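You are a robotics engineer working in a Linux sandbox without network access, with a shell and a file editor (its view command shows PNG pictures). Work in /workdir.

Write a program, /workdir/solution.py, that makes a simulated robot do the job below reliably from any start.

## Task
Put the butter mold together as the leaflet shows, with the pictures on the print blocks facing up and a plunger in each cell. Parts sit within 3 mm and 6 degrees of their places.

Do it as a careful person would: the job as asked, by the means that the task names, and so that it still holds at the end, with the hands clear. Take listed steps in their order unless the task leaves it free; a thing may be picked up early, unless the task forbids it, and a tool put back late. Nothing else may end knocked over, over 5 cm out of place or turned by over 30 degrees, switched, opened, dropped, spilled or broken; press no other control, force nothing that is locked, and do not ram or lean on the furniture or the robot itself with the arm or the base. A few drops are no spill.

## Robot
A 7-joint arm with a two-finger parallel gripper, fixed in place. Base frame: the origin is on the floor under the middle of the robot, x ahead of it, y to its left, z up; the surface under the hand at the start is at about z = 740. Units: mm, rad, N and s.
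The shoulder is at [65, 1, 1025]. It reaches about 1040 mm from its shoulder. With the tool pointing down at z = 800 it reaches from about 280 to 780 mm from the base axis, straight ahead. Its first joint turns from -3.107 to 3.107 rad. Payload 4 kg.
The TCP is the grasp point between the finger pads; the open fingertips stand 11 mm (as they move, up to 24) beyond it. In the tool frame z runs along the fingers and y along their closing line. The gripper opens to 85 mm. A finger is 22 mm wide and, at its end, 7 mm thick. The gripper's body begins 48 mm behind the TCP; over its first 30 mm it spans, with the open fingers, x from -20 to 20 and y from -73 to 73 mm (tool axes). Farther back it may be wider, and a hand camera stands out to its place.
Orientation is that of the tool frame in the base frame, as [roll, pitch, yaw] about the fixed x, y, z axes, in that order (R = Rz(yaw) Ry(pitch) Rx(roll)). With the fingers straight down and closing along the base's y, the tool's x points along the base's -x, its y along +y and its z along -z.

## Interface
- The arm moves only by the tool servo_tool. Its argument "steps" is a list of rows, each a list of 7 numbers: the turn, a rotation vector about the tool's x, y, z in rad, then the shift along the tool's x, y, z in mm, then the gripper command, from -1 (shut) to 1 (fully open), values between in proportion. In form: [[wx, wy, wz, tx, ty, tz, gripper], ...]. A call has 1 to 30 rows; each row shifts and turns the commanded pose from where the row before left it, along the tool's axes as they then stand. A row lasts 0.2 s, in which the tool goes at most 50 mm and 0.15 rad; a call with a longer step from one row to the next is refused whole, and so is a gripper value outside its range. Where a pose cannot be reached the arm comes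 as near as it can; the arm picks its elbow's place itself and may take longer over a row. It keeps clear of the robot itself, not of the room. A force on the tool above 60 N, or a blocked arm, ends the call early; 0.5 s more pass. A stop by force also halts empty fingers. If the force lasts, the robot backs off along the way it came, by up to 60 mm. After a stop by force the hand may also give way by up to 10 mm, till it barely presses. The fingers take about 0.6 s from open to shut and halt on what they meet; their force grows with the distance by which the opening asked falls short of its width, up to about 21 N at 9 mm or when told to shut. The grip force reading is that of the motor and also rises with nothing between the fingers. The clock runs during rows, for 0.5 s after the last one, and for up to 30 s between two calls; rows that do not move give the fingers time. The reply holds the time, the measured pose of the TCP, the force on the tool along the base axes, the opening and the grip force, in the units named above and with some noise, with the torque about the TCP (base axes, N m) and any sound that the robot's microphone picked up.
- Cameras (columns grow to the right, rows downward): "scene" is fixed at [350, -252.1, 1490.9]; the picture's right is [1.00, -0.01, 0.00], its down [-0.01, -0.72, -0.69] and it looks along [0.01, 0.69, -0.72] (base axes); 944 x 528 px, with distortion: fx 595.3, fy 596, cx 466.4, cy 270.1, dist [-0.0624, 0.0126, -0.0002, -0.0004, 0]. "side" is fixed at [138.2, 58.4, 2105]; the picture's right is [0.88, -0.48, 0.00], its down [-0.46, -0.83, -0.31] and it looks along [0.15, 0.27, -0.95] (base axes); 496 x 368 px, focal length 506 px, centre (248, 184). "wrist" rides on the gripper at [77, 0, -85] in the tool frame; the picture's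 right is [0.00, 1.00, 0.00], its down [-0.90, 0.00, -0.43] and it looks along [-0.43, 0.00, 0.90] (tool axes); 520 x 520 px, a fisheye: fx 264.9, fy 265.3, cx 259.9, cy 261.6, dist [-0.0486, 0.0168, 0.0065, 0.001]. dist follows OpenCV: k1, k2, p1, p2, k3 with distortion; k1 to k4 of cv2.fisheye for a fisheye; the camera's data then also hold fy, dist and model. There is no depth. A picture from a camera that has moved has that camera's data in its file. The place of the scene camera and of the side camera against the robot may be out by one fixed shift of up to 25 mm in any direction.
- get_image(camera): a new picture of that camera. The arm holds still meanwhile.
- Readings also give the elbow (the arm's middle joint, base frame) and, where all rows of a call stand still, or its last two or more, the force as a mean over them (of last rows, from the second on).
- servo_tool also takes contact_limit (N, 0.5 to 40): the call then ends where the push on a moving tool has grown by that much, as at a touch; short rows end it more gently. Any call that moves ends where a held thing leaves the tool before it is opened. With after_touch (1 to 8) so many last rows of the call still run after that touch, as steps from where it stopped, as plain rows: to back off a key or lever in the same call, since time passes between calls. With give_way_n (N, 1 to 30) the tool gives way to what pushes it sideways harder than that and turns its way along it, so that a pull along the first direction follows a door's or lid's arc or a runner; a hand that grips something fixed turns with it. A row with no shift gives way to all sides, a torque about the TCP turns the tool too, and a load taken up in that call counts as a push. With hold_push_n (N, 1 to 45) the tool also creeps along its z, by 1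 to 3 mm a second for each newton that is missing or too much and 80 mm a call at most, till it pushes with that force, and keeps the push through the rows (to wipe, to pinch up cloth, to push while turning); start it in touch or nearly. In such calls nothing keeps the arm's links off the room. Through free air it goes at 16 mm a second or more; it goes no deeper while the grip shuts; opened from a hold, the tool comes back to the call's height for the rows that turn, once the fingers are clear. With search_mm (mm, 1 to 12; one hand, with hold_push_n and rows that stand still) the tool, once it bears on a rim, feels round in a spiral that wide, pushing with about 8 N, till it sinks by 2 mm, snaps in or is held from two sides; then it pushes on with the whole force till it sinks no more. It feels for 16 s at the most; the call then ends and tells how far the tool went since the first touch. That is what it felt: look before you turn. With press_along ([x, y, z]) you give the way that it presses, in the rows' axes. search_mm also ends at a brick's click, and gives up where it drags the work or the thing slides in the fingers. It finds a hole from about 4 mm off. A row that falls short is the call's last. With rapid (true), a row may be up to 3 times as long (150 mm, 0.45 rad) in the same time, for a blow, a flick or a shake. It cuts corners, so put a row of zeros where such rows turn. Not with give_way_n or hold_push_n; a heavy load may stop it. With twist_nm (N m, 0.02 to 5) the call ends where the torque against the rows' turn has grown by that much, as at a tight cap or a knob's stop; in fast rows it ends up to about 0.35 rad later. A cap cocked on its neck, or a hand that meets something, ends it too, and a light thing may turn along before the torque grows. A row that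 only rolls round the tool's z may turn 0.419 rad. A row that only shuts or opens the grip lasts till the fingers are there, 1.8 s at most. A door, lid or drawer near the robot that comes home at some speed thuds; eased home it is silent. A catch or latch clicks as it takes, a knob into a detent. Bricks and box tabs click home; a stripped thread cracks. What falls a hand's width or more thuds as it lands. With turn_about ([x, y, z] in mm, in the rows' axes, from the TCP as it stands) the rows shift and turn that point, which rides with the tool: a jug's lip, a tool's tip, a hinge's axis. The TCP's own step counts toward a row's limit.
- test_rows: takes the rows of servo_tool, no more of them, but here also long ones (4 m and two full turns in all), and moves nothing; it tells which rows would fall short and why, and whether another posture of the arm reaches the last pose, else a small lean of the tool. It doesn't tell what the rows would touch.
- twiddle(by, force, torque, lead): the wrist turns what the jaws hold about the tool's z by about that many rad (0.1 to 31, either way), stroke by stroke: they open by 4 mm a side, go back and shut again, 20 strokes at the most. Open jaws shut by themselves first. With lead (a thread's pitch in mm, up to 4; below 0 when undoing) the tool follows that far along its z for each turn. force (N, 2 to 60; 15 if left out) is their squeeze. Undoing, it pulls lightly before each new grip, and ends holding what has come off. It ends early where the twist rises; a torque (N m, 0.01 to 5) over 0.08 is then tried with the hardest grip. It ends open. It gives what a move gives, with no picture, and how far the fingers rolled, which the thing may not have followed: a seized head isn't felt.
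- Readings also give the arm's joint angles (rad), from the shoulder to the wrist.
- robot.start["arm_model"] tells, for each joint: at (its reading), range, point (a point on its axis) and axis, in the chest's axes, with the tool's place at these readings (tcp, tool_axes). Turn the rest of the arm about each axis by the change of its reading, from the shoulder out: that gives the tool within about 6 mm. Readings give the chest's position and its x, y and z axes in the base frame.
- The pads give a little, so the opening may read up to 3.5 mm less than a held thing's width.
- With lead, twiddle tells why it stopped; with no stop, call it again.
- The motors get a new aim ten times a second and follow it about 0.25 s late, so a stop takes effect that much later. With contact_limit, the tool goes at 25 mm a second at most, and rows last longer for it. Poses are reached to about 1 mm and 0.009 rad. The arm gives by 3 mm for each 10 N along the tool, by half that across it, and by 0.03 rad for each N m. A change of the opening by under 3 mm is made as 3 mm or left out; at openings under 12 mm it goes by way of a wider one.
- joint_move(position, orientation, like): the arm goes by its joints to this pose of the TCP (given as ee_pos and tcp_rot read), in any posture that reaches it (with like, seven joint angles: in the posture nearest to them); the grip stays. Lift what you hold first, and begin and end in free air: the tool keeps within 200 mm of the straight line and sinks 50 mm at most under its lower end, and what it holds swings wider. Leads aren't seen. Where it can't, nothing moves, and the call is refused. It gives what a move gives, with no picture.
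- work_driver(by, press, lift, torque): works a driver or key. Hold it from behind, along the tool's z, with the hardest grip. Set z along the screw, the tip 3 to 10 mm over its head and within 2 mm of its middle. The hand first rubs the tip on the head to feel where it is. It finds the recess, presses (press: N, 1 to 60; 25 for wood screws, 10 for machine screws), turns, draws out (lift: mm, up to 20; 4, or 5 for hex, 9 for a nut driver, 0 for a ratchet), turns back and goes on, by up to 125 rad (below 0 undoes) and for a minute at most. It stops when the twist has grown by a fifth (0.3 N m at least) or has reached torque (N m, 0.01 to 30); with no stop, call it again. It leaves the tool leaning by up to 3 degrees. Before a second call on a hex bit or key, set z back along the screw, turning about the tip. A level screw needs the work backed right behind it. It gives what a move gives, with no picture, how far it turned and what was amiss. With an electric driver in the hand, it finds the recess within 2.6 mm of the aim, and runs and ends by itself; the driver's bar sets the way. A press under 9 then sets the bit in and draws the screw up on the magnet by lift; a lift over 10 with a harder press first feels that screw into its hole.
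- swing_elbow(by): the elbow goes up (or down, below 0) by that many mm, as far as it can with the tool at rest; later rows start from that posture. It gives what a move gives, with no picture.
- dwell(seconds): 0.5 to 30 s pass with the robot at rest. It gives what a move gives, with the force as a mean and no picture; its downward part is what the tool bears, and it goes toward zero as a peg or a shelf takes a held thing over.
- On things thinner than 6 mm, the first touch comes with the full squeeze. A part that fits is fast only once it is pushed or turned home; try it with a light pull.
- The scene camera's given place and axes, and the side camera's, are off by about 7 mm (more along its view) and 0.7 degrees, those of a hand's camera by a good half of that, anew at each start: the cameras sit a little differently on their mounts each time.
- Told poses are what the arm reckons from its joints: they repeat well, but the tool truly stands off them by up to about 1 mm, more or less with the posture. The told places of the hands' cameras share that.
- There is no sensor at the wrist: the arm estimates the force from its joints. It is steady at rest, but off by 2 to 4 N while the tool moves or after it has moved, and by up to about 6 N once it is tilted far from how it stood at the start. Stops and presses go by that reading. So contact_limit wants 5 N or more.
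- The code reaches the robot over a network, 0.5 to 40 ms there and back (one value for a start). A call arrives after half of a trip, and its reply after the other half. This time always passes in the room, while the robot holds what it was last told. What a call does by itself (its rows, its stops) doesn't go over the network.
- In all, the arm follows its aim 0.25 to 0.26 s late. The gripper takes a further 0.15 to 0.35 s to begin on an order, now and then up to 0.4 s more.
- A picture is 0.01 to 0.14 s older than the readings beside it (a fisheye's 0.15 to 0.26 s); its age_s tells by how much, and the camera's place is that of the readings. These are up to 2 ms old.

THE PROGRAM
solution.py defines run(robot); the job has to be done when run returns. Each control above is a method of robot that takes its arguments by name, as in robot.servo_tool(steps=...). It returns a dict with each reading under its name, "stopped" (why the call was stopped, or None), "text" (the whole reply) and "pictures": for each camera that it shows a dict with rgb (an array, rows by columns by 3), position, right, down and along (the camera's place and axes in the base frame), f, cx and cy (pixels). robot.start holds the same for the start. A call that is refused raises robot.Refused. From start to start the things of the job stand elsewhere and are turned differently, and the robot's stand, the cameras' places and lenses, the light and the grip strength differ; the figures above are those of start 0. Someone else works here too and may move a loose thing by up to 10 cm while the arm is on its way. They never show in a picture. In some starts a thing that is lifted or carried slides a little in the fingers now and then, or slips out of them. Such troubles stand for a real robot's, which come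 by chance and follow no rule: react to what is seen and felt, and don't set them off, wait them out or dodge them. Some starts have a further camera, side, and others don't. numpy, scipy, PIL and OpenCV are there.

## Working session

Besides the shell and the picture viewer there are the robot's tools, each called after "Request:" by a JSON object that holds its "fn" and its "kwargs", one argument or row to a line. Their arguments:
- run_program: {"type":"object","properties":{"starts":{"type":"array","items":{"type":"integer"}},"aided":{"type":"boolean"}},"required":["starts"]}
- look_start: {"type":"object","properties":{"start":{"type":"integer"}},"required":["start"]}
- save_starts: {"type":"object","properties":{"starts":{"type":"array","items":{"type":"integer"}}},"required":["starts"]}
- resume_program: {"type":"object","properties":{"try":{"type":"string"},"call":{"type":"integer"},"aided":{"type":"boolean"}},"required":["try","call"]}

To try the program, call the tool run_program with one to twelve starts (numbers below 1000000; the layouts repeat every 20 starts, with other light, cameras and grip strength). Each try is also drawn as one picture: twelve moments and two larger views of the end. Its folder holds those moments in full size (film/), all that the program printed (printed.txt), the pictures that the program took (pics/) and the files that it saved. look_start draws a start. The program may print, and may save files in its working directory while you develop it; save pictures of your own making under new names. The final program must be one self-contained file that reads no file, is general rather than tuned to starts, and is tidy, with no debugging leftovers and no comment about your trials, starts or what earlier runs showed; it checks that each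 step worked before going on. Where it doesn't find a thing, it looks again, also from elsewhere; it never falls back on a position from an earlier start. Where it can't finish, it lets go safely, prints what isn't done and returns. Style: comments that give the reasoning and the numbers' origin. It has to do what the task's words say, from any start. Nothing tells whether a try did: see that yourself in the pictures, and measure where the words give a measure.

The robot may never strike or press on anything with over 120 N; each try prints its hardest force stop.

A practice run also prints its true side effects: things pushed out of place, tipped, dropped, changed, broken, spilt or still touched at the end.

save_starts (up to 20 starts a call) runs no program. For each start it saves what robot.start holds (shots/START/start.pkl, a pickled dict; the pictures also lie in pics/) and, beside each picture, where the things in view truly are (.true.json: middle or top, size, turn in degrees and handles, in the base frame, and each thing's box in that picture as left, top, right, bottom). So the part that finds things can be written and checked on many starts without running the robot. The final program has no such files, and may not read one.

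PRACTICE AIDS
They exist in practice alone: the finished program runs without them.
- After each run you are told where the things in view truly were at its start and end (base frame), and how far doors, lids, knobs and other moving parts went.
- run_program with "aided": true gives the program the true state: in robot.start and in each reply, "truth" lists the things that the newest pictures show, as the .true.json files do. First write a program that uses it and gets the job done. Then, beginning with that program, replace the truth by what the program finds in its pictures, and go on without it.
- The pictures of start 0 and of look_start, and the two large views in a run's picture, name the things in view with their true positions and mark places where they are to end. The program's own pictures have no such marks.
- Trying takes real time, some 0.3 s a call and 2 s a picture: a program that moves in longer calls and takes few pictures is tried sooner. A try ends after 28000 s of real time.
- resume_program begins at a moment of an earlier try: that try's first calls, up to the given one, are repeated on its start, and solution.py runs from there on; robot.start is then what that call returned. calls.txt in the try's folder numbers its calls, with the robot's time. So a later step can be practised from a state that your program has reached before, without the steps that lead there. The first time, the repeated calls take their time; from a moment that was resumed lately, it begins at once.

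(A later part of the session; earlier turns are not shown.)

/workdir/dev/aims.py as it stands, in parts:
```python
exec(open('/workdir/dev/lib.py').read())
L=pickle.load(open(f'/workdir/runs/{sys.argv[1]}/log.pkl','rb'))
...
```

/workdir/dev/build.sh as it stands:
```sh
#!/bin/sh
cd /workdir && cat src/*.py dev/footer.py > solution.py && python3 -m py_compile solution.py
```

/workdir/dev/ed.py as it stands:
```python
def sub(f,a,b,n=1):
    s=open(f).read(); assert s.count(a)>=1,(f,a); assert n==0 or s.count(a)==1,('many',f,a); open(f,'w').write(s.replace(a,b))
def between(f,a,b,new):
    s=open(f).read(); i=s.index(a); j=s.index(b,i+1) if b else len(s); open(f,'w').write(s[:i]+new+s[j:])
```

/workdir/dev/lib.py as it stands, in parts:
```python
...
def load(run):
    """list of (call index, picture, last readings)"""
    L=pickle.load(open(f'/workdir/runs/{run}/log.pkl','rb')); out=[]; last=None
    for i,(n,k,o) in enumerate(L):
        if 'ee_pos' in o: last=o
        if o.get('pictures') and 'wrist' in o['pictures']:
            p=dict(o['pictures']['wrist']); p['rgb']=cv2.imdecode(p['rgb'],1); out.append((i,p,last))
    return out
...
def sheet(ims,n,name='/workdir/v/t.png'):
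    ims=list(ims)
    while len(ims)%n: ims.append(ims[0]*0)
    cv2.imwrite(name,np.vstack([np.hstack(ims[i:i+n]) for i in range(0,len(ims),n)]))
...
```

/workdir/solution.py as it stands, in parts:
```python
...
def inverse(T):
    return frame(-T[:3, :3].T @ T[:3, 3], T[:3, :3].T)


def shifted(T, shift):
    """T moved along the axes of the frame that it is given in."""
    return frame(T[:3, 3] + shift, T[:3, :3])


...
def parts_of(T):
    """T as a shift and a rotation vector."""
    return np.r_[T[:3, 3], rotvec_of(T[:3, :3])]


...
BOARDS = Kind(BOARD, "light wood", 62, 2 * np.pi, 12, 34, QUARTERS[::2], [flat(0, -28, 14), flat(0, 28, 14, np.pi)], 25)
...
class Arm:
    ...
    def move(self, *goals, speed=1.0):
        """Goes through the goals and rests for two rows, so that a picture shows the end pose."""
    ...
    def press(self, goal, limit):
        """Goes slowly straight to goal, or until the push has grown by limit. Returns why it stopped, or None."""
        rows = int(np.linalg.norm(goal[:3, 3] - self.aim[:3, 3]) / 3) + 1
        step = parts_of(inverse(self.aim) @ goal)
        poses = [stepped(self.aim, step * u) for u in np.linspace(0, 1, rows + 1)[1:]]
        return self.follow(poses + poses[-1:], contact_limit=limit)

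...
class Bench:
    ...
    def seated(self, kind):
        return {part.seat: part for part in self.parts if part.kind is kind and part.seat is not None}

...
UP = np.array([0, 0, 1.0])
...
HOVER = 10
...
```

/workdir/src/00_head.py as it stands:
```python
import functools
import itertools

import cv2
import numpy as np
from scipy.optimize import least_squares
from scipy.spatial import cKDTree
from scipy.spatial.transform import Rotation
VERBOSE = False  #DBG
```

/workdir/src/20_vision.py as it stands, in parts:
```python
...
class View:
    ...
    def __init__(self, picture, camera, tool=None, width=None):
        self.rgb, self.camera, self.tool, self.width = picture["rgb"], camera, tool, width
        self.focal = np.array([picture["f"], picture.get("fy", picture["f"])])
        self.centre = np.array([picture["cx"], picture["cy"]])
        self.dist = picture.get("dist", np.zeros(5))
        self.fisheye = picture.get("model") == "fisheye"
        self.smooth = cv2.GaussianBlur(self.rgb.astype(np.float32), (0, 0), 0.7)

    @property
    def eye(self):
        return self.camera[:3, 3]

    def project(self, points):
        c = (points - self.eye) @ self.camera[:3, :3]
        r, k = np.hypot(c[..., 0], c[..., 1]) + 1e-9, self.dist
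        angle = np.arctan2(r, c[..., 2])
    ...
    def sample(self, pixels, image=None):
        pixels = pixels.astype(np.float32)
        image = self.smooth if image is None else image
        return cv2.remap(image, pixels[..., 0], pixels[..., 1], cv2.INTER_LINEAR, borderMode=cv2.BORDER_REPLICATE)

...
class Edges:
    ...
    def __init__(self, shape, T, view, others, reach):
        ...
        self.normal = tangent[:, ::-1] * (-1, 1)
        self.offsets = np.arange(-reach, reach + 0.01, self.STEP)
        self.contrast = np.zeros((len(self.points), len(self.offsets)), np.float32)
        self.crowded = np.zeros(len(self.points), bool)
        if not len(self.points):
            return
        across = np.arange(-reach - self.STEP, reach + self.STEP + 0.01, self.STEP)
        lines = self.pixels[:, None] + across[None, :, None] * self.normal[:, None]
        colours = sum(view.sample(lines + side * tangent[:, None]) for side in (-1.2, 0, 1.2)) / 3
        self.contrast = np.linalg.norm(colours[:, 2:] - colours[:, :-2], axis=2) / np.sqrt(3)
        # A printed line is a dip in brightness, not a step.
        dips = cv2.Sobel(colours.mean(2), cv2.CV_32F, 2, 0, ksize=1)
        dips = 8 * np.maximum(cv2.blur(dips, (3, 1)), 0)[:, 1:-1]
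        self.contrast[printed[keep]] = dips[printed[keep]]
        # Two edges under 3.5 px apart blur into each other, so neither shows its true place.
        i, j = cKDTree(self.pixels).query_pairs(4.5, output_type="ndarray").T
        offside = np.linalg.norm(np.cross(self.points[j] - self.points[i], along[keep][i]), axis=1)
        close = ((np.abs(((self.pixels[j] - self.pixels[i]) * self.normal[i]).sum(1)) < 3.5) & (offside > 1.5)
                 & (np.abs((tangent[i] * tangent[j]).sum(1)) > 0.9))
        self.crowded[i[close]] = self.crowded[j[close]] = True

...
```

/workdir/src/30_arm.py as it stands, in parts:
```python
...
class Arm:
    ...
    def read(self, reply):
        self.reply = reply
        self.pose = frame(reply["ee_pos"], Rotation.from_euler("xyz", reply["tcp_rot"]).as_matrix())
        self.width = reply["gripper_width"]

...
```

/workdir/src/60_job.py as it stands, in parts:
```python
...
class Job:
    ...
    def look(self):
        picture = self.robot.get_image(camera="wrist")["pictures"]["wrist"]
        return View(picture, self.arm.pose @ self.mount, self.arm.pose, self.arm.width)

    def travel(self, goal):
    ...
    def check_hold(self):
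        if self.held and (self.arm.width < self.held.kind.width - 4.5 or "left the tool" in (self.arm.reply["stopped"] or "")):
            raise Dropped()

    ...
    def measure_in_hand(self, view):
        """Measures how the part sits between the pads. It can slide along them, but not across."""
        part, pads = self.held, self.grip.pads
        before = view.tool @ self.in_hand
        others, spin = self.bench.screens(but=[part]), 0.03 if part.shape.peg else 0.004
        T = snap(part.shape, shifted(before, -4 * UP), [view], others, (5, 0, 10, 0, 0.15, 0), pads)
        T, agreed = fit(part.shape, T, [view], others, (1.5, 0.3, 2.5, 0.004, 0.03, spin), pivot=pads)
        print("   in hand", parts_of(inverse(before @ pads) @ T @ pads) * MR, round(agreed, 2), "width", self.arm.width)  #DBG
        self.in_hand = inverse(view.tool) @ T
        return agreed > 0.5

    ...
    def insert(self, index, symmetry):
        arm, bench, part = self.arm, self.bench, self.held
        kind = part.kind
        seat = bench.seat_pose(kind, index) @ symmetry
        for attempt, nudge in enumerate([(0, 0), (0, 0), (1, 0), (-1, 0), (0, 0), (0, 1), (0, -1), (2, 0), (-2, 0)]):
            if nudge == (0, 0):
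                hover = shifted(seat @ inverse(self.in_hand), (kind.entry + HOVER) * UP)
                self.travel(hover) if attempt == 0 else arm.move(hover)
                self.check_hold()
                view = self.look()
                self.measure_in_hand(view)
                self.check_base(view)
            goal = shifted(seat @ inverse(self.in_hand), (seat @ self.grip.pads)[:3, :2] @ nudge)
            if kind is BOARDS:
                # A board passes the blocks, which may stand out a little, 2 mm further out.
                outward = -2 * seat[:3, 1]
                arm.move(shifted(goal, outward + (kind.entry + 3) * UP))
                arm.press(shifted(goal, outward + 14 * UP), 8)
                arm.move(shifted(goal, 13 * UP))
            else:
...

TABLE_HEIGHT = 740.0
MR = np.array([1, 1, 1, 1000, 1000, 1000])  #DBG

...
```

Request:
{"fn": "run_program", "kwargs": {
  "starts": [0,1,2,3]
}}

```text
start 0: the program ran to its end; ended at 340 s after 195 calls; force stops 0; side effects: mold divider1 is still touched; mold print3 does not stay where it was left; picture: runs/009_start0/film.png
truly, at the start (base frame, mm): marble mold base middle [281.0, 454.0, 752.0], turned 1.0 degrees; print block middle [360.0, 209.0, 754.0], turned -42.0 degrees; print block middle [408.0, 261.0, 754.0], turned -42.0 degrees; print block middle [455.0, 312.0, 754.0], turned -42.0 degrees; print block middle [674.0, 396.0, 750.0], turned 118.0 degrees; grooved side board middle [-9.0, 739.0, 775.0], turned 45.0 degrees; grooved side board middle [33.0, 697.0, 775.0], turned 45.0 degrees; mold divider middle [13.0, 562.0, 777.0], turned 45.0 degrees; mold divider middle [52.0, 601.0, 777.0], turned 45.0 degrees; mold divider middle [90.0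, 640.0, 777.0], turned 45.0 degrees; mold divider middle [129.0, 680.0, 777.0], turned 45.0 degrees; mold divider middle [168.0, 719.0, 777.0], turned 45.0 degrees; mold clamp middle [655.0, 303.0, 767.0], turned -134.0 degrees; mold clamp middle [568.0, 228.0, 771.0], turned 164.0 degrees; butter plunger middle [418.0, 156.0, 780.0], turned -42.0 degrees; butter plunger middle [471.0, 235.0, 780.0], turned -155.0 degrees
truly, at the end (base frame, mm): marble mold base middle [281.0, 454.0, 752.0], turned 1.0 degrees; print block middle [201.0, 453.0, 769.0], turned 1.0 degrees; print block middle [255.0, 454.0, 769.0], turned 1.0 degrees; print block middle [378.0, 373.0, 760.0], turned -10.0 degrees; print block middle [363.0, 456.0, 769.0], turned -179.0 degrees; grooved side board middle [281.0, 482.0, 785.0], turned -179.0 degrees; grooved side board middle [282.0, 426.0, 785.0], turned 1.0 degrees; mold divider middle [390.0, 444.0, 846.0], turned 2.0 degrees; mold divider middle [51.0, 601.0, 777.0], turned 45.0 degrees; mold divider middle [90.0, 640.0, 777.0], turned 45.0 degrees; mold divider middle [129.0, 679.0, 777.0], turned 45.0 degrees; mold divider middle [168.0, 718.0, 777.0], turned 45.0 degrees; mold clamp middle [655.0, 303.0, 767.0], turned -134.0 degrees; mold clamp middle [568.0, 228.0, 771.0], turned 164.0 degrees; butter plunger middle [418.0, 156.0, 780.0], turned -42.0 degrees; butter plunger middle [471.0, 235.0, 780.0], turned -155.0 degrees
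   after  [-0.3 -1.5 44.3 -3.3  3.   0.1] stopped in row 7: the force on the tool  [0.1 1.5 1.7]
Not done: a divider does not go in

start 1: the program ran to its end; ended at 342 s after 188 calls; force stops 0; side effects: mold divider2 is still touched; picture: runs/009_start1/film.png
truly, at the start (base frame, mm): marble mold base middle [437.0, 477.0, 752.0], turned -51.0 degrees; print block middle [479.0, 175.0, 754.0], turned -45.0 degrees; print block middle [529.0, 225.0, 754.0], turned -45.0 degrees; print block middle [578.0, 274.0, 754.0], turned -45.0 degrees; print block middle [710.0, 370.0, 750.0], turned 68.0 degrees; grooved side board middle [99.0, 715.0, 775.0], turned 41.0 degrees; grooved side board middle [138.0, 670.0, 775.0], turned 41.0 degrees; mold divider middle [107.0, 537.0, 777.0], turned 41.0 degrees; mold divider middle [149.0, 573.0, 777.0], turned 41.0 degrees; mold divider middle [191.0, 609.0, 777.0], turned 41.0 degrees; mold divider middle [232.0, 645.0, 777.0], turned 41.0 degrees; mold divider middle [274.0, 681.0, 777.0], turned 41.0 degrees; mold clamp middle [585.0, 103.0, 771.0], turned 132.0 degrees; mold clamp middle [706.0, 189.0, 771.0], turned -45.0 degrees; butter plunger middle [535.0, 120.0, 780.0], turned -45.0 degrees; butter plunger middle [584.0, 170.0, 780.0], turned -45.0 degrees
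truly, at the end (base frame, mm): marble mold base middle [437.0, 477.0, 752.0], turned -51.0 degrees; print block middle [387.0, 539.0, 769.0], turned -51.0 degrees; print block middle [454.0, 455.0, 769.0], turned -51.0 degrees; print block middle [489.0, 414.0, 769.0], turned -51.0 degrees; print block middle [420.0, 498.0, 769.0], turned 129.0 degrees; grooved side board middle [459.0, 494.0, 785.0], turned 129.0 degrees; grooved side board middle [416.0, 459.0, 785.0], turned -51.0 degrees; mold divider middle [506.0, 393.0, 797.0], turned -51.0 degrees; mold divider middle [463.0, 428.0, 845.0], turned -51.0 degrees; mold divider middle [191.0, 609.0, 777.0], turned 41.0 degrees; mold divider middle [232.0, 645.0, 777.0], turned 41.0 degrees; mold divider middle [274.0, 681.0, 777.0], turned 41.0 degrees; mold clamp middle [585.0, 103.0, 771.0], turned 132.0 degrees; mold clamp middle [706.0, 189.0, 771.0], turned -45.0 degrees; butter plunger middle [535.0, 120.0, 780.0], turned -45.0 degrees; butter plunger middle [584.0, 170.0, 780.0], turned -45.0 degrees
   after  [ 0.2 -1.3 41.8  0.3 -1.7  0.4] stopped in row 8: the force on the tool  [ 0.6 -1.1 -0.4]
Not done: a divider does not go in

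start 2: the program ran to its end; ended at 333 s after 184 calls; force stops 0; side effects: mold divider2 is still touched; picture: runs/009_start2/film.png
truly, at the start (base frame, mm): marble mold base middle [458.0, 417.0, 752.0], turned -48.0 degrees; print block middle [509.0, 137.0, 754.0], turned -47.0 degrees; print block middle [560.0, 185.0, 754.0], turned -47.0 degrees; print block middle [611.0, 233.0, 754.0], turned -47.0 degrees; print block middle [775.0, 309.0, 750.0], turned -100.0 degrees; grooved side board middle [136.0, 664.0, 775.0], turned 43.0 degrees; grooved side board middle [177.0, 620.0, 775.0], turned 43.0 degrees; mold divider middle [152.0, 487.0, 777.0], turned 43.0 degrees; mold divider middle [192.0, 524.0, 777.0], turned 43.0 degrees; mold divider middle [232.0, 562.0, 777.0], turned 43.0 degrees; mold divider middle [272.0, 600.0, 777.0], turned 43.0 degrees; mold divider middle [312.0, 638.0, 777.0], turned 43.0 degrees; mold clamp middle [679.0, 48.0, 769.0], turned 73.0 degrees; mold clamp middle [736.0, 144.0, 771.0], turned -47.0 degrees; butter plunger middle [547.0, 89.0, 780.0], turned 141.0 degrees; butter plunger middle [613.0, 128.0, 780.0], turned -47.0 degrees
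truly, at the end (base frame, mm): marble mold base middle [458.0, 417.0, 752.0], turned -48.0 degrees; print block middle [441.0, 437.0, 769.0], turned -48.0 degrees; print block middle [476.0, 398.0, 769.0], turned -48.0 degrees; print block middle [512.0, 357.0, 769.0], turned -48.0 degrees; print block middle [405.0, 477.0, 769.0], turned -138.0 degrees; grooved side board middle [436.0, 397.0, 785.0], turned -48.0 degrees; grooved side board middle [480.0, 436.0, 785.0], turned 132.0 degrees; mold divider middle [531.0, 337.0, 797.0], turned -48.0 degrees; mold divider middle [485.0, 368.0, 846.0], turned -49.0 degrees; mold divider middle [232.0, 562.0, 777.0], turned 43.0 degrees; mold divider middle [272.0, 600.0, 777.0], turned 43.0 degrees; mold divider middle [312.0, 638.0, 777.0], turned 43.0 degrees; mold clamp middle [679.0, 48.0, 769.0], turned 73.0 degrees; mold clamp middle [736.0, 144.0, 771.0], turned -47.0 degrees; butter plunger middle [547.0, 89.0, 780.0], turned 141.0 degrees; butter plunger middle [613.0, 128.0, 780.0], turned -47.0 degrees
   after  [ 0.1 -1.3 56.9  0.3  3.5 -1.6] stopped in row 4: the force on the tool  [0.5 0.1 4.6]
Not done: a divider does not go in

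start 3: the program ran to its end; ended at 313 s after 178 calls; force stops 0; side effects: mold divider3 is still touched; picture: runs/009_start3/film.png
truly, at the start (base frame, mm): marble mold base middle [490.0, 313.0, 752.0], turned 23.0 degrees; print block middle [550.0, 105.0, 754.0], turned -45.0 degrees; print block middle [600.0, 154.0, 754.0], turned -45.0 degrees; print block middle [649.0, 204.0, 754.0], turned -45.0 degrees; print block middle [699.0, 253.0, 754.0], turned -45.0 degrees; grooved side board middle [180.0, 584.0, 775.0], turned 51.0 degrees; grooved side board middle [226.0, 546.0, 775.0], turned 51.0 degrees; mold divider middle [219.0, 410.0, 777.0], turned 51.0 degrees; mold divider middle [253.0, 453.0, 777.0], turned 51.0 degrees; mold divider middle [288.0, 496.0, 777.0], turned 51.0 degrees; mold divider middle [323.0, 538.0, 777.0], turned 51.0 degrees; mold divider middle [358.0, 581.0, 777.0], turned 51.0 degrees; mold clamp middle [684.0, 27.0, 771.0], turned -45.0 degrees; mold clamp middle [807.0, 150.0, 771.0], turned 175.0 degrees; butter plunger middle [601.0, 37.0, 780.0], turned -77.0 degrees; butter plunger middle [655.0, 99.0, 780.0], turned -45.0 degrees
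truly, at the end (base frame, mm): marble mold base middle [490.0, 313.0, 752.0], turned 23.0 degrees; print block middle [415.0, 282.0, 769.0], turned 22.0 degrees; print block middle [515.0, 323.0, 769.0], turned -68.0 degrees; print block middle [565.0, 344.0, 769.0], turned -68.0 degrees; print block middle [465.0, 303.0, 769.0], turned -67.0 degrees; grooved side board middle [480.0, 339.0, 785.0], turned -158.0 degrees; grooved side board middle [501.0, 287.0, 785.0], turned 22.0 degrees; mold divider middle [218.0, 410.0, 777.0], turned 51.0 degrees; mold divider middle [253.0, 453.0, 777.0], turned 51.0 degrees; mold divider middle [443.0, 284.0, 846.0], turned 23.0 degrees; mold divider middle [323.0, 538.0, 777.0], turned 51.0 degrees; mold divider middle [358.0, 581.0, 777.0], turned 51.0 degrees; mold clamp middle [684.0, 27.0, 771.0], turned -45.0 degrees; mold clamp middle [807.0, 150.0, 771.0], turned 175.0 degrees; butter plunger middle [601.0, 37.0, 780.0], turned -77.0 degrees; butter plunger middle [655.0, 99.0, 780.0], turned -45.0 degrees
   after  [-0.4 -1.4 43.2 -2.1 -0.6 -2.8] stopped in row 7: the force on the tool  [-0.4 -0.2  1.4]
Not done: a divider does not go in
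```

```bash
cd /workdir && cat runs/009_start0/dbg.txt | cut -c1-130; for s in 1 2 3; do echo == $s; grep -A60 "^divider" runs/009_start$s/dbg.txt | head -22| cut -c1-130; grep EVENT runs/009_start$s/dbg.txt; done
```

```text
base [281.6 453.8 739.8] 1.38205710675396 mount [ 1.5  2.3 -1.9] [1. 1. 1. 1. 1. 1. 1.]
missing [0, 0, 0, 0, 0]
block to 0 lean 0 heading 0.0 t 110.1 call 40
   refit [-1.1 -0.7 -0.  -0.  -0.  -4.3] 0.62
   refit [-0.2 -0.  -0.2 -0.  -0.2 -1.5] 0.63
   offset [-0.1 -0.1 -0.2  0.5 -1.3 -4.9]
   width 42.5 21.2 [0.6, 1.6, 0.7]
   in hand [  0.4  -0.1  -0.   -0.  -33.8   0.3] 1.0 width 42.5
   base [ 0.  -0.   0.  -0.  -0.  -0.5] 0.93
   before [ 0.2 -0.6  8.   0.4  1.9 -1.7]
   after  [ 0.8 -0.5  0.2 -1.6 -2.1 -0.6]  [-0.3  0.7  5.2]
   placed [ 0.5 -0.5 -0.   0.   0.  -2.5] 0.79
block to 1 lean 0 heading 1.57 t 135.5 call 55
   refit [ 0.1 -1.  -0.  -0.1 -0.  -1.8] 0.83
   refit [ 0.1 -0.1 -0.   0.1 -0.   2.2] 0.73
   offset [-0.3  0.6 -0.6 -0.7  1.2 -0.8]
   width 42.5 20.6 [0.0, 1.9, 1.3]
   in hand [ 0.3  0.1  1.3 -0.2  2.6 -0.2] 0.98 width 42.5
   base [-0.1 -0.3 -0.   0.  -0.   0.5] 0.95
   before [ 0.1  0.4  8.5 -0.8  1.3 -2.7]
   after  [ 0.6 -0.4  0.5 -0.8  3.3 -2.7]  [1.9 1.6 5.5]
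   placed [ 0.1 -0.6 -0.   0.1  0.  -2.2] 0.95
block to 2 lean 0 heading 1.57 t 154.8 call 70
   refit [-0.2 -0.7 -0.1  0.3 -0.   1.6] 0.86
   refit [-0.3 -0.1  0.1  0.2  0.1 -2.9] 0.88
   offset [-0.5  1.  -0.7  0.6  0.7 -4.8]
   width 42.5 20.4 [-0.2, 0.1, -0.1]
   travel stop: stopped in row 8: the held thing left the tool; the commanded pose is now the measured one [0.487, 0.951, -0.897, 
EVENT drop block at [341.4 422.6 774.4] from [455.3 311.9 743.8] call 80
EVENT missing 1
block to 3 lean 0.15 heading 0.0 t 189.8 call 90
   refit [ 1.5 -0.3 -0.1  0.  -0.2  6.2] 0.84
   refit [-0.7  0.1  0.  -0.1  0.1 -6.6] 0.64
   offset [-0.9  0.2  0.1 -1.1  2.  -5.8]
   width 42.5 21.1 [1.7, 1.6, 1.7]
   in hand [ 0.   0.1 -0.9 -0.2 -7.9  0.1] 0.98 width 42.5
   base [ 0.2  0.   0.  -0.  -0.   0.6] 0.95
   before [ 0.7 -0.5  7.8  3.4 -3.  -0.3]
   after  [ 0.5 -0.1 -0.1  5.4 -6.  -0. ]  [0.  0.7 8.6]
   placed [ 0.3 -0.2 -0.  -0.  -0.  -2.1] 0.89
board to 0 lean 0.15 heading 0.0 t 211.6 call 105
   refit [ 0.4  0.   0.1  0.  -0.2  0.3] 0.96
   refit [-0.1  0.   0.4  0.3  0.   0.5] 0.93
   offset [-0.7  0.2 -0.1 -2.6  0.1 -0.2]
   width 12.1 21.0 [0.0, 1.1, 2.4]
   in hand [-0.2 -0.  -3.4 -1.2  2.   0.2] 0.94 width 12.1
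   base [-0.2  0.2 -0.  -0.   0.   0.6] 0.95
   before [ 0.2  0.5 12.6  0.4  4.1 -0.7]
   after  [-0.8  0.8  5.1  0.4  2.1 -0.7] stopped in row 6: the force on the tool  [-1.2  1.8  0.9]
   in hand [ -0.4  -0.    0.1  -1.5 -30.1   0.9] 0.92 width 12.1
   base [-0.1  0.2 -0.  -0.   0.  -0.6] 0.95
   before [ 0.6  0.5 12.8  0.8  0.  -1.6]
   after  [0.5 0.5 9.4 0.8 0.  0.4] stopped in row 4: the force on the tool  [ 1.4 -0.4 -1.1]
   before [ 1.5  0.8 13.3  0.8  0.  -1.6]
   after  [ 1.3  0.4  6.   0.8 -6.   0.4] stopped in row 6: the force on the tool  [0.7 1.6 1.2]
   before [-0.4  0.4 12.4 -1.2  3.   1.2]
   after  [-0.7  0.5  5.5  0.8  2.   0.4] stopped in row 5: the force on the tool  [-0.5  0.5  0.6]
   in hand [ -0.1  -0.   -0.2  -1.8 -31.5  -0.3] 0.93 width 12.1
   base [-0.   0.2 -0.  -0.   0.   1.1] 0.97
   before [ 0.6  0.2 13.3 -1.  -1.5  0.1]
   after  [-0.4  0.2  5.1 -1.  -4.5 -0.9] stopped in row 6: the force on the tool  [-1.8  2.3  0.8]
   before [ 0.8  1.1 13.5 -1.  -0.5  1.1]
   after  [ 0.2  0.3  0.7 -1.   1.5  0.1] stopped in row 7: the force on the tool  [0.1 1.  2. ]
   placed [ 0.5  0.5  0.  -0.3 -0.   0.2] 0.98
board to 1 lean 0.3 heading 0.0 t 267.8 call 146
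   refit [ 0.3  0.2  0.1  0.  -0.4  0. ] 0.93
   refit [-0.2  0.1  0.5 -0.3  0.1 -0.3] 0.93
   offset [ 0.1  0.1  0.2 -1.1 -1.8 -2.4]
   width 12.1 20.6 [1.6, 0.3, 1.6]
   in hand [ 0.1  0.1  0.5 -0.4 12.7 -1.7] 0.92 width 12.1
   base [-0.2 -0.3  0.   0.   0.  -0.8] 0.89
   before [-0.1  0.1 12.9  1.1  0.9 -4.7]
   after  [ 0.1  0.   1.6  1.1  3.9 -4.7] stopped in row 7: the force on the tool  [-0.4  1.2  0.5]
   placed [ 0.2  0.2  0.  -0.1 -0.1 -2.4] 0.89
divider to 4 lean 0 heading 1.57 t 296.7 call 164
   refit [  0.8  -1.    0.    0.2  -0.2 -15.5] 0.71
   refit [ 0.   0.5  1.1  0.5 -0.1  0.5] 0.7
   offset [ 0.3  0.   0.5  1.9 -3.6  4.8]
   width 10.1 21.0 [1.1, 1.3, 0.0]
   in hand [  3.8   0.    4.3  -0.8 -50.1  -0.2] 0.64 width 10.1
   base [-0.1  0.3 -0.  -0.  -0.   2.5] 0.84
   before [-1.  -1.  56.1 -2.3 -2.4 -6.7]
   after  [-0.9 -0.2 53.7 -2.3 -2.4 -6.7] stopped in row 4: the force on the tool  [-0.5  0.3 -0.5]
   in hand [  4.4  -0.1   4.1   0.5 -39.   -0.5] 0.63 width 10.1
   base [-0.   0.5  0.  -0.   0.   1.4] 0.89
   before [-0.3 -0.3 57.2 -0.3 -1.9  3. ]
   after  [-0.1  0.5 55.8 -0.3 -3.9  3.1] stopped in row 4: the force on the tool  [0.5 2.4 0.2]
   before [ 0.1  0.6 55.6 -0.3 -4.9  3.2]
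   after  [ 0.   1.2 55.  -0.3 -3.9  1.1] stopped in row 4: the force on the tool  [ 0.   0.8 -0.5]
   before [-0.3 -1.  55.4 -0.3 -3.9  3.1]
   after  [-0.4 -0.7 55.4 -0.3 -3.9  3.1] stopped in row 4: the force on the tool  [-0.5  1.9  0.5]
   in hand [ -1.9  -0.   -9.3  -0.2 -66.   -0.2] 0.52 width 10.1
   base [-0.3  0.  -0.  -0.  -0.   0.6] 0.81
   before [-0.3 -0.3 54.2  1.7 -0.1  0.6]
   after  [-0.2  0.2 44.3  1.7 -0.1  0.6] stopped in row 6: the force on the tool  [-1.1  0.8  1. ]
   before [-1.4  0.  54.9  1.7 -0.1  0.6]
   after  [-0.4  0.2 44.4  1.7 -4.1  1.2] stopped in row 6: the force on the tool  [-0.5  0.2  2.2]
   before [ 1.4 -0.2 54.7  1.7 -4.1  1.2]
   after  [ 0.6  0.6 44.3  1.7 -4.1  1.2] stopped in row 7: the force on the tool  [-0.4  1.1  1.2]
   before [-0.1  2.  55.1  1.7 -4.1  1.2]
   after  [-0.2  2.8 43.5  1.7 -4.1  1.2] stopped in row 7: the force on the tool  [ 0.7  0.6 -0.4]
   before [-0.6 -2.  55.  -3.3  3.   2.1]
   after  [-0.3 -1.5 44.3 -3.3  3.   0.1] stopped in row 7: the force on the tool  [0.1 1.5 1.7]
Not done: a divider does not go in
== 1
divider to 0 lean 0 heading 1.57 t 266.7 call 141
   refit [ 0.5 -1.3  0.  -0.  -0.1  7.4] 0.69
   refit [ 0.7  0.6  0.9  0.7  0.9 -2.4] 0.62
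   offset [-0.2 -0.6  0.3 -0.3  0.9 -2.2]
   width 10.1 22.3 [-1.4, -0.9, -0.8]
   in hand [-0.   0.  -0.  -0.2  0.5  0.2] 0.8 width 10.1
   base [ 0.1  0.3  0.   0.   0.  -0.6] 1.0
   before [ 0.1  0.3 56.   0.6  0.2 -0.6]
   after  [-0.  -0.3 -0.7  2.6  0.2 -0.6]  [-2.3 -1.9  5. ]
   placed [ 0.5  0.6 -0.   0.   0.  -7.8] 0.79
divider to 1 lean 0 heading 1.57 t 293.4 call 156
   refit [ 0.9 -0.3 -0.   0.3  0.1  1.2] 0.66
   refit [-0.8 -0.1  0.1 -0.1 -0.5  3.8] 0.81
   offset [-0.1  0.5 -0.5 -1.2 -1.3  4.3]
   width 10.1 23.0 [-0.6, -2.0, -1.2]
   in hand [  -1.1   -0.3    1.3   -1.1 -113.8   -1.7] 0.85 width 10.1
   base [ 0.3  0.1  0.  -0.  -0.  -0.8] 1.0
   before [ 0.1 -0.4 55.5 -3.8 -1.8 -0.4]
   after  [ 0.1  0.9 48.  -1.8 -1.7 -0.4] stopped in row 6: the force on the tool  [-2.7  0.3 -0.1]
   in hand [  4.5  -0.    5.2   0.  -55.6  -0.4] 0.67 width 10.1
   base [ 0.3  0.2  0.  -0.  -0.   0.3] 1.0
   before [-0.   0.1 55.5  3.8  0.4 -0. ]
== 2
divider to 0 lean 0 heading 1.57 t 263.5 call 137
   refit [ 0.7 -0.6  0.  -0.1  0.2 29.6] 0.67
   refit [-0.1  0.2  0.6 -0.1  0.4 -2.1] 0.67
   offset [ 1.   0.3 -0.2 -2.8  2.7 -2.1]
   width 10.1 44.5 [-1.1, -1.2, 3.8]
   in hand [-0.2  0.  -0.5  0.4 19.3  0.1] 0.65 width 10.1
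   base [-0.2  0.1  0.  -0.  -0.  -0.9] 0.89
   before [ 0.4 -0.5 55.  -3.1  4.   2.2]
   after  [-0.1 -0.9 -0.4 -1.1  4.   2.2]  [-1.4  0.4  7.4]
   placed [ 0.3 -0.2  0.   0.  -0.  -7.9] 0.61
divider to 1 lean 0 heading 1.57 t 290.9 call 153
   refit [ 0.6 -0.5 -0.  -0.1 -0.1 10.7] 0.81
   refit [ 0.   0.   0.2 -0.4  0.3  4.3] 0.78
   offset [ 0.2 -0.1 -0.3 -1.7 -0.4  2.9]
   width 10.1 43.3 [0.6, -1.4, 3.0]
   in hand [  4.5  -0.1   3.3   0.2 -15.2  -0.3] 0.63 width 10.1
   base [-0.  -0.   0.  -0.  -0.  -0.2] 0.97
   before [ 0.7  0.1 54.9 -1.4  1.8 -2.3]
   after  [ 0.6  1.1 54.4 -1.4  1.8 -2.3] stopped in row 3: the force on the tool  [-0.7  0.6  4.4]
   in hand [  2.    0.    3.    0.5 -80.8   0.2] 0.62 width 10.1
   base [-0.1 -0.   0.  -0.  -0.  -0.3] 0.97
   before [ 0.5  0.1 55.7  0.4  1.1  0.9]
== 3
divider to 1 lean 0 heading 1.57 t 267.7 call 146
   refit [-0.1 -0.1 -0.   0.1 -0.  -3.3] 0.72
   refit [-0.1  0.1  0.2  0.   0.   5.4] 0.72
   offset [ 0.  -0.8  1.  -1.4 -2.8  3.9]
   width 9.9 37.9 [1.8, 2.3, 1.0]
   in hand [  3.9  -0.1   4.   -0.3 -50.5  -0.3] 0.81 width 9.9
   base [ 0.1  0.1  0.   0.  -0.  -1.1] 0.96
   before [ 0.  -0.5 55.7 -5.8 -3.9 -2.6]
   after  [ 0.3 -0.1 54.4 -5.8 -3.9 -2.6] stopped in row 3: the force on the tool  [ 0.4  0.8 -0.6]
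   in hand [  2.6  -0.    2.2  -0.5 -54.   -0.2] 0.69 width 9.9
   base [ 0.   0.2  0.   0.  -0.   0.9] 0.96
   before [-0.4  0.2 55.3 -4.8 -1.4 -0.9]
   after  [-0.5  0.3 55.2 -9.8 -0.4 -3. ] stopped in row 3: the force on the tool  [-0.8  1.4  1.4]
   before [-0.3  0.3 55.2 -9.8 -0.4 -3. ]
   after  [-0.1  0.9 55.4 -5.8 -4.3 -4.6] stopped in row 3: the force on the tool  [-2.2  1.2  0. ]
   before [ 0.3 -0.4 55.6 -0.8 -4.4 -2.6]
   after  [-0.1 -0.1 55.6 -0.8 -2.4 -2.8] stopped in row 3: the force on the tool  [-1.   0.5  2. ]
   in hand [ -3.    0.  -10.3   0.7 -96.7   0.1] 0.72 width 9.9
   base [-0.   0.3  0.  -0.  -0.  -0.5] 0.97
   before [ 0.3 -0.1 54.8  0.9 -1.7 -2.5]
   after  [ 0.5 -0.2 43.  -5.1 -3.7 -5.1] stopped in row 8: the force on the tool  [-1.   2.1  0.5]
   before [-1.3  0.2 55.2  1.9  1.4 -3.2]
```

```bash
cd /workdir && export OMP_NUM_THREADS=1 OPENBLAS_NUM_THREADS=1 && cat > /tmp/a.py <<'E'
exec(open('/workdir/dev/lib.py').read())
ims=[]
for s,i0 in ((0,172),(1,149),(1,164),(2,161),(3,154)):
    L=pickle.load(open(f'/workdir/runs/009_start{s}/log.pkl','rb'))
    i=i0
    while L[i][0]!='get_image': i+=1
    im=cv2.imdecode(list(L[i][2]['pictures'].values())[0]['rgb'],1)[:,:,::-1]
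    im=cv2.resize(im[170:440,210:310],None,fx=3.3,fy=3.3,interpolation=cv2.INTER_CUBIC); cv2.putText(im,f'{s}:{i}',(5,25),0,0.8,(255,255,255),2); ims.append(im)
sheet(ims,5)
E
python3 /tmp/a.py; grep -h "in hand" runs/009_start[123]/dbg.txt | awk '{print}' | head -60 | cut -c1-90
```

```text
   in hand [ 0.  -0.  -0.1 -0.3  0.  -0.4] 0.99 width 42.3
   in hand [-0.3 -0.2  0.1  0.5 -7.3  0.4] 0.99 width 42.3
   in hand [-0.2 -0.1 -3.6 -0.1 -0.4 -0.1] 1.0 width 42.3
   in hand [-0.1 -0.1 -0.4 -0.1  8.7 -0.2] 0.99 width 42.3
   in hand [-0.3 -0.   0.6 -0.3 -6.  -0. ] 0.9 width 11.9
   in hand [ 0.5  0.  -0.3 -0.3  1.8 -1.7] 0.94 width 11.9
   in hand [ -0.4   0.   -0.8  -0.1 -36.8   1.8] 0.91 width 11.9
   in hand [-0.   0.  -0.  -0.2  0.5  0.2] 0.8 width 10.1
   in hand [  -1.1   -0.3    1.3   -1.1 -113.8   -1.7] 0.85 width 10.1
   in hand [  4.5  -0.    5.2   0.  -55.6  -0.4] 0.67 width 10.1
   in hand [  0.   -0.   -8.9   0.1 -39.5  -0. ] 0.61 width 10.1
   in hand [ -0.2  -0.    0.7  -0.3 -11.5  -0.5] 0.97 width 42.5
   in hand [-0.3  0.1 -0.6 -0.2 18.8 -0.2] 0.99 width 42.5
   in hand [-0.5 -0.3 -0.   0.4  4.2  0. ] 0.99 width 42.8
   in hand [ 0.1 -0.1 -0.4 -0.1  8.6 -0.3] 1.0 width 42.5
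   in hand [-0.3 -0.  -0.6 -0.1  8.1  0.4] 0.81 width 11.9
   in hand [-0.  -0.1 -0.2 -0.4  4.  -1.9] 0.94 width 11.9
   in hand [-0.2  0.  -0.5  0.4 19.3  0.1] 0.65 width 10.1
   in hand [  4.5  -0.1   3.3   0.2 -15.2  -0.3] 0.63 width 10.1
   in hand [  2.    0.    3.    0.5 -80.8   0.2] 0.62 width 10.1
   in hand [  -0.8    0.     4.1    0.3 -149.9    0.2] 0.64 width 10.1
   in hand [-0.  -0.2 -0.1  0.1 -4.9  0. ] 0.95 width 42.3
   in hand [  0.4  -0.1  -0.3  -0.4 -20.3  -0.8] 1.0 width 42.3
   in hand [-0.7 -0.1 -7.4 -0.  -2.9 -0.1] 0.87 width 42.3
   in hand [-0.1 -0.   0.  -0.4 14.1 -0.7] 0.98 width 42.3
   in hand [-0.  -0.  -0.  -0.2  1.5 -0.4] 1.0 width 42.3
   in hand [-0.2 -0.1 -0.  -0.2  8.9 -1.7] 0.94 width 12.0
   in hand [-0.  -0.1  0.1  0.8 -4.8  1.3] 0.91 width 12.0
   in hand [  3.9  -0.1   4.   -0.3 -50.5  -0.3] 0.81 width 9.9
   in hand [  2.6  -0.    2.2  -0.5 -54.   -0.2] 0.69 width 9.9
   in hand [ -3.    0.  -10.3   0.7 -96.7   0.1] 0.72 width 9.9
```

View /workdir/v/t.png

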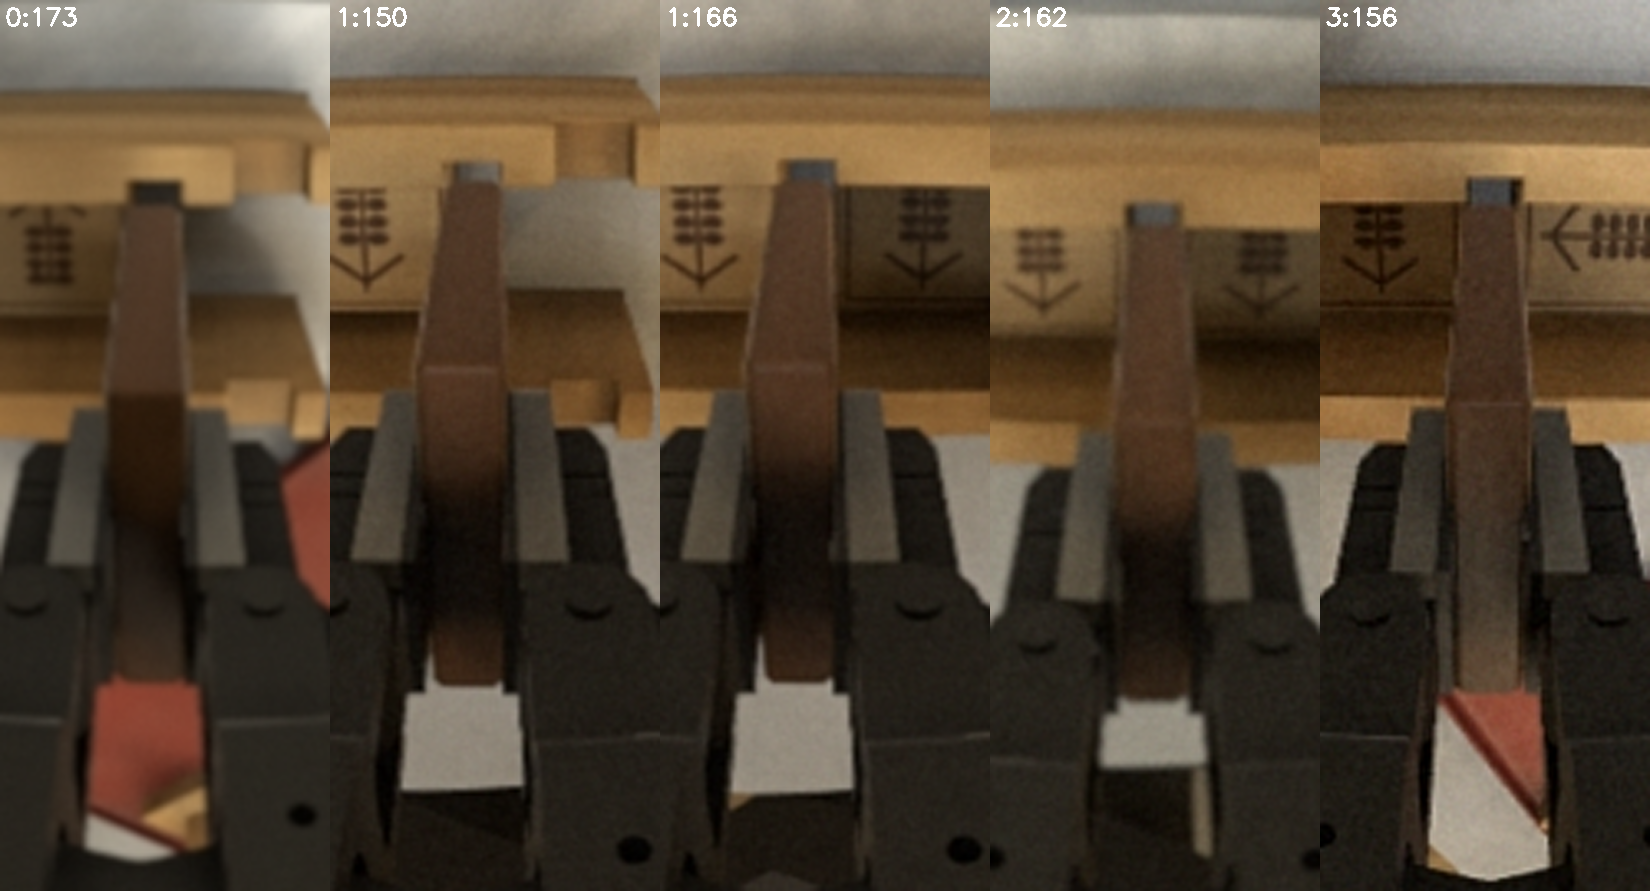

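View /workdir/runs/009_start0/film.png

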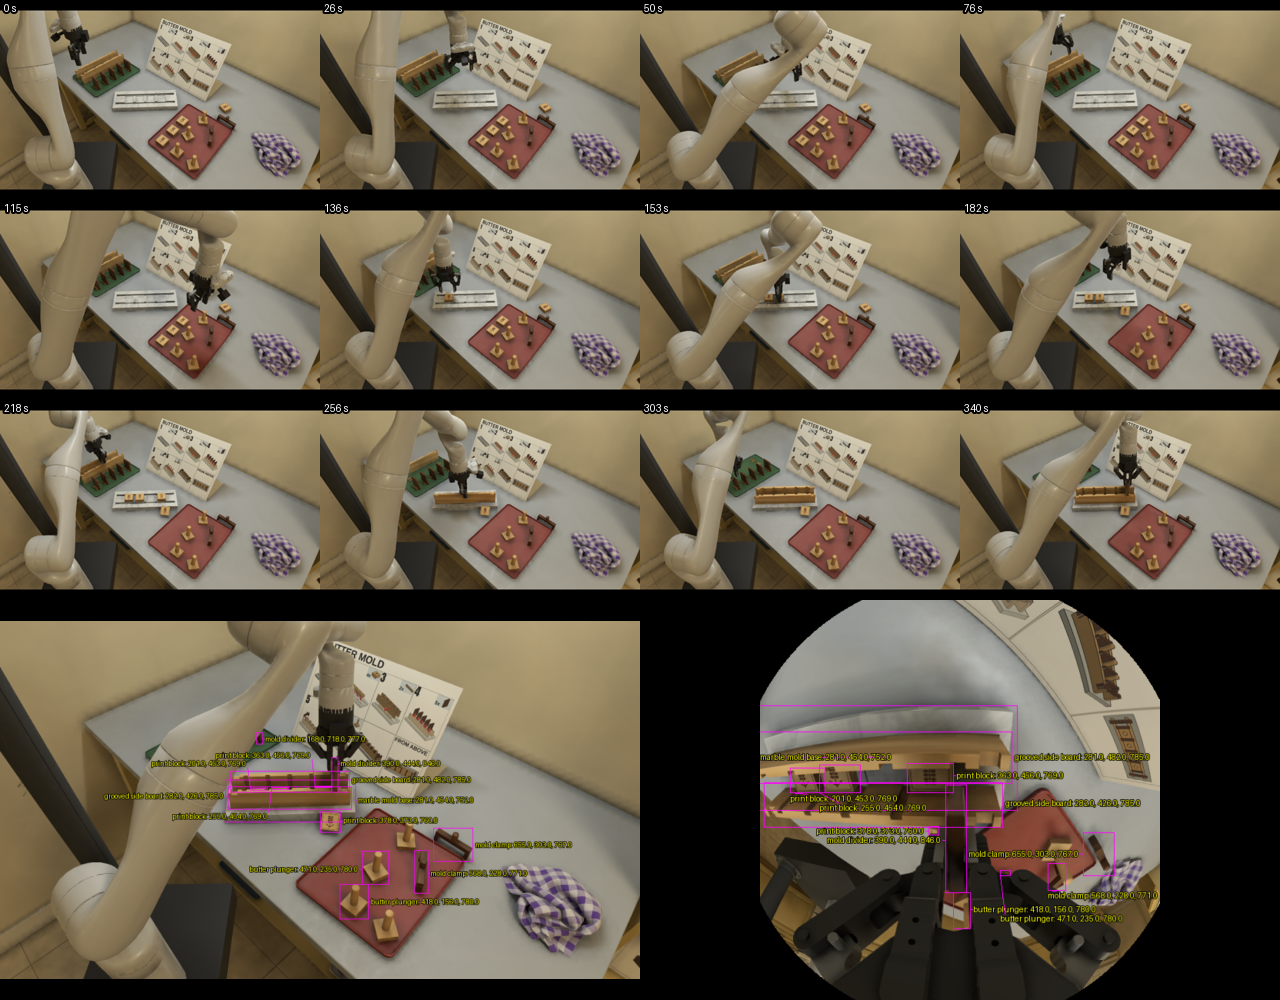

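```bash
cd /workdir && export OMP_NUM_THREADS=1 OPENBLAS_NUM_THREADS=1 && python3 - <<'E'
exec(open('dev/ed.py').read())
f='src/20_vision.py'
sub(f,'''        self.smooth = cv2.GaussianBlur(self.rgb.astype(np.float32), (0, 0), 0.7)
''','''        self.smooth = cv2.GaussianBlur(self.rgb.astype(np.float32), (0, 0), 0.7)
        self.layers = [self.smooth]

    def shared_with(self, other):
        """A view with only the edges that both pictures have: those of the hand and of what it holds."""
        both = copy.copy(self)
        both.layers = self.layers + other.layers
        return both
''')
between(f,"        colours = sum(view.sample(lines","        # Two edges under 3.5",'''        self.contrast += 1
        for layer in view.layers:
            colours = sum(view.sample(lines + side * tangent[:, None], layer) for side in (-1.2, 0, 1.2)) / 3
            steps = np.linalg.norm(colours[:, 2:] - colours[:, :-2], axis=2) / np.sqrt(3)
            # A printed line is a dip in brightness, not a step.
            dips = 8 * np.maximum(cv2.blur(np.diff(colours.mean(2), 2, axis=1), (3, 1)), 0)
            self.contrast *= np.where(printed[keep, None], dips, steps) ** (1 / len(view.layers))
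''')
sub('src/00_head.py','import functools','import copy\nimport functools')
f='src/60_job.py'
sub(f,'''shifted(before, -4 * UP), [view], others, (5, 0, 10, 0, 0.15, 0), pads)''','''shifted(before, -4 * UP), [view], others, (2, 0, 9, 0, 0.05, 0), pads)''')
sub(f,'''                self.travel(hover) if attempt == 0 else arm.move(hover)
                self.check_hold()
                view = self.look()
                self.measure_in_hand(view)
''','''                higher = shifted(hover, 22 * UP)
                self.travel(higher) if attempt == 0 else arm.move(higher)
                first = self.look()
                arm.move(hover)
                self.check_hold()
                view = self.look()
                self.measure_in_hand(view.shared_with(first))
                if attempt == 0 and EXPERIMENT: EXPERIMENT(self, seat, index)  #DBG
''')
sub(f,"TABLE_HEIGHT = 740.0","TABLE_HEIGHT = 740.0\nEXPERIMENT = None  #DBG")
E
cat > dev/exp1.py <<'E'

def EXPERIMENT(job, seat, index):
    arm, part = job.arm, job.held; kind = part.kind
    n = len(job.bench.seated(kind))
    if n != (1 if kind is not BOARDS else 0): return
    for axis in (0, 1):
        for d in (0, 0.6, -0.6, 1.2, -1.2, 1.8, -1.8, 2.6, -2.6):
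            if kind is BOARDS and axis == 1 and d > 1.3: continue
            off = np.zeros(3); off[axis] = d
            goal = shifted(seat, seat[:3, :3] @ off) @ inverse(job.in_hand)
            entry = 10 if kind is BOARDS else kind.entry
            arm.move(shifted(goal, (entry + 3) * UP))
            b = parts_of(inverse(seat) @ arm.pose @ job.in_hand) * MR
            stop = arm.press(shifted(goal, max(entry - 14, -2) * UP), 8)
            a = parts_of(inverse(seat) @ arm.pose @ job.in_hand) * MR
            print("EXP", kind.name, axis, d, b[[0, 1, 5]], "->", a[[0, 1, 2, 5]], "STOP" if stop else "", np.array(arm.reply["force"]), np.array(arm.reply["ft_torque"]) * 1000)
            if stop or kind is BOARDS:
                hover = shifted(goal, (kind.entry + HOVER) * UP)
                arm.move(shifted(hover, 22 * UP)); first = job.look(); arm.move(hover); job.measure_in_hand(job.look().shared_with(first))
            else:
                arm.move(shifted(goal, (entry + 3) * UP))
E
sh dev/build.sh; cat dev/exp1.py >> solution.py
```

```text
(no output)
```

Request:
{"fn": "run_program", "kwargs": {
  "starts": [2]
}}

```text
start 2: the program ran to its end; ended at 1002 s after 711 calls; force stops 0; side effects: none; picture: runs/010_start2/film.png
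truly, at the start (base frame, mm): marble mold base middle [458.0, 417.0, 752.0], turned -48.0 degrees; print block middle [509.0, 137.0, 754.0], turned -47.0 degrees; print block middle [560.0, 185.0, 754.0], turned -47.0 degrees; print block middle [611.0, 233.0, 754.0], turned -47.0 degrees; print block middle [775.0, 309.0, 750.0], turned -100.0 degrees; grooved side board middle [136.0, 664.0, 775.0], turned 43.0 degrees; grooved side board middle [177.0, 620.0, 775.0], turned 43.0 degrees; mold divider middle [152.0, 487.0, 777.0], turned 43.0 degrees; mold divider middle [192.0, 524.0, 777.0], turned 43.0 degrees; mold divider middle [232.0, 562.0, 777.0], turned 43.0 degrees; mold divider middle [272.0, 600.0, 777.0], turned 43.0 degrees; mold divider middle [312.0, 638.0, 777.0], turned 43.0 degrees; mold clamp middle [679.0, 48.0, 769.0], turned 73.0 degrees; mold clamp middle [736.0, 144.0, 771.0], turned -47.0 degrees; butter plunger middle [547.0, 89.0, 780.0], turned 141.0 degrees; butter plunger middle [613.0, 128.0, 780.0], turned -47.0 degrees
truly, at the end (base frame, mm): marble mold base middle [458.0, 417.0, 752.0], turned -48.0 degrees; print block middle [441.0, 437.0, 769.0], turned -48.0 degrees; print block middle [476.0, 397.0, 769.0], turned -48.0 degrees; print block middle [512.0, 357.0, 769.0], turned -48.0 degrees; print block middle [404.0, 478.0, 769.0], turned -138.0 degrees; grooved side board middle [438.0, 398.0, 785.0], turned -48.0 degrees; grooved side board middle [480.0, 436.0, 785.0], turned 132.0 degrees; mold divider middle [531.0, 337.0, 797.0], turned -48.0 degrees; mold divider middle [495.0, 377.0, 797.0], turned -48.0 degrees; mold divider middle [459.0, 418.0, 797.0], turned -48.0 degrees; mold divider middle [423.0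, 458.0, 797.0], turned -48.0 degrees; mold divider middle [387.0, 498.0, 797.0], turned -48.0 degrees; mold clamp middle [371.0, 514.0, 815.0], turned 132.0 degrees; mold clamp middle [546.0, 320.0, 815.0], turned -49.0 degrees; butter plunger middle [405.0, 478.0, 815.0], turned -139.0 degrees; butter plunger middle [477.0, 397.0, 815.0], turned -48.0 degrees
   after  [ 0.1  0.4 -0.5 -0.9  1.4  0.2]  [-1.7 -1.6  6.5]
   placed [ 1.1  0.9 -0.   0.1  0.   6.3] 0.82
```

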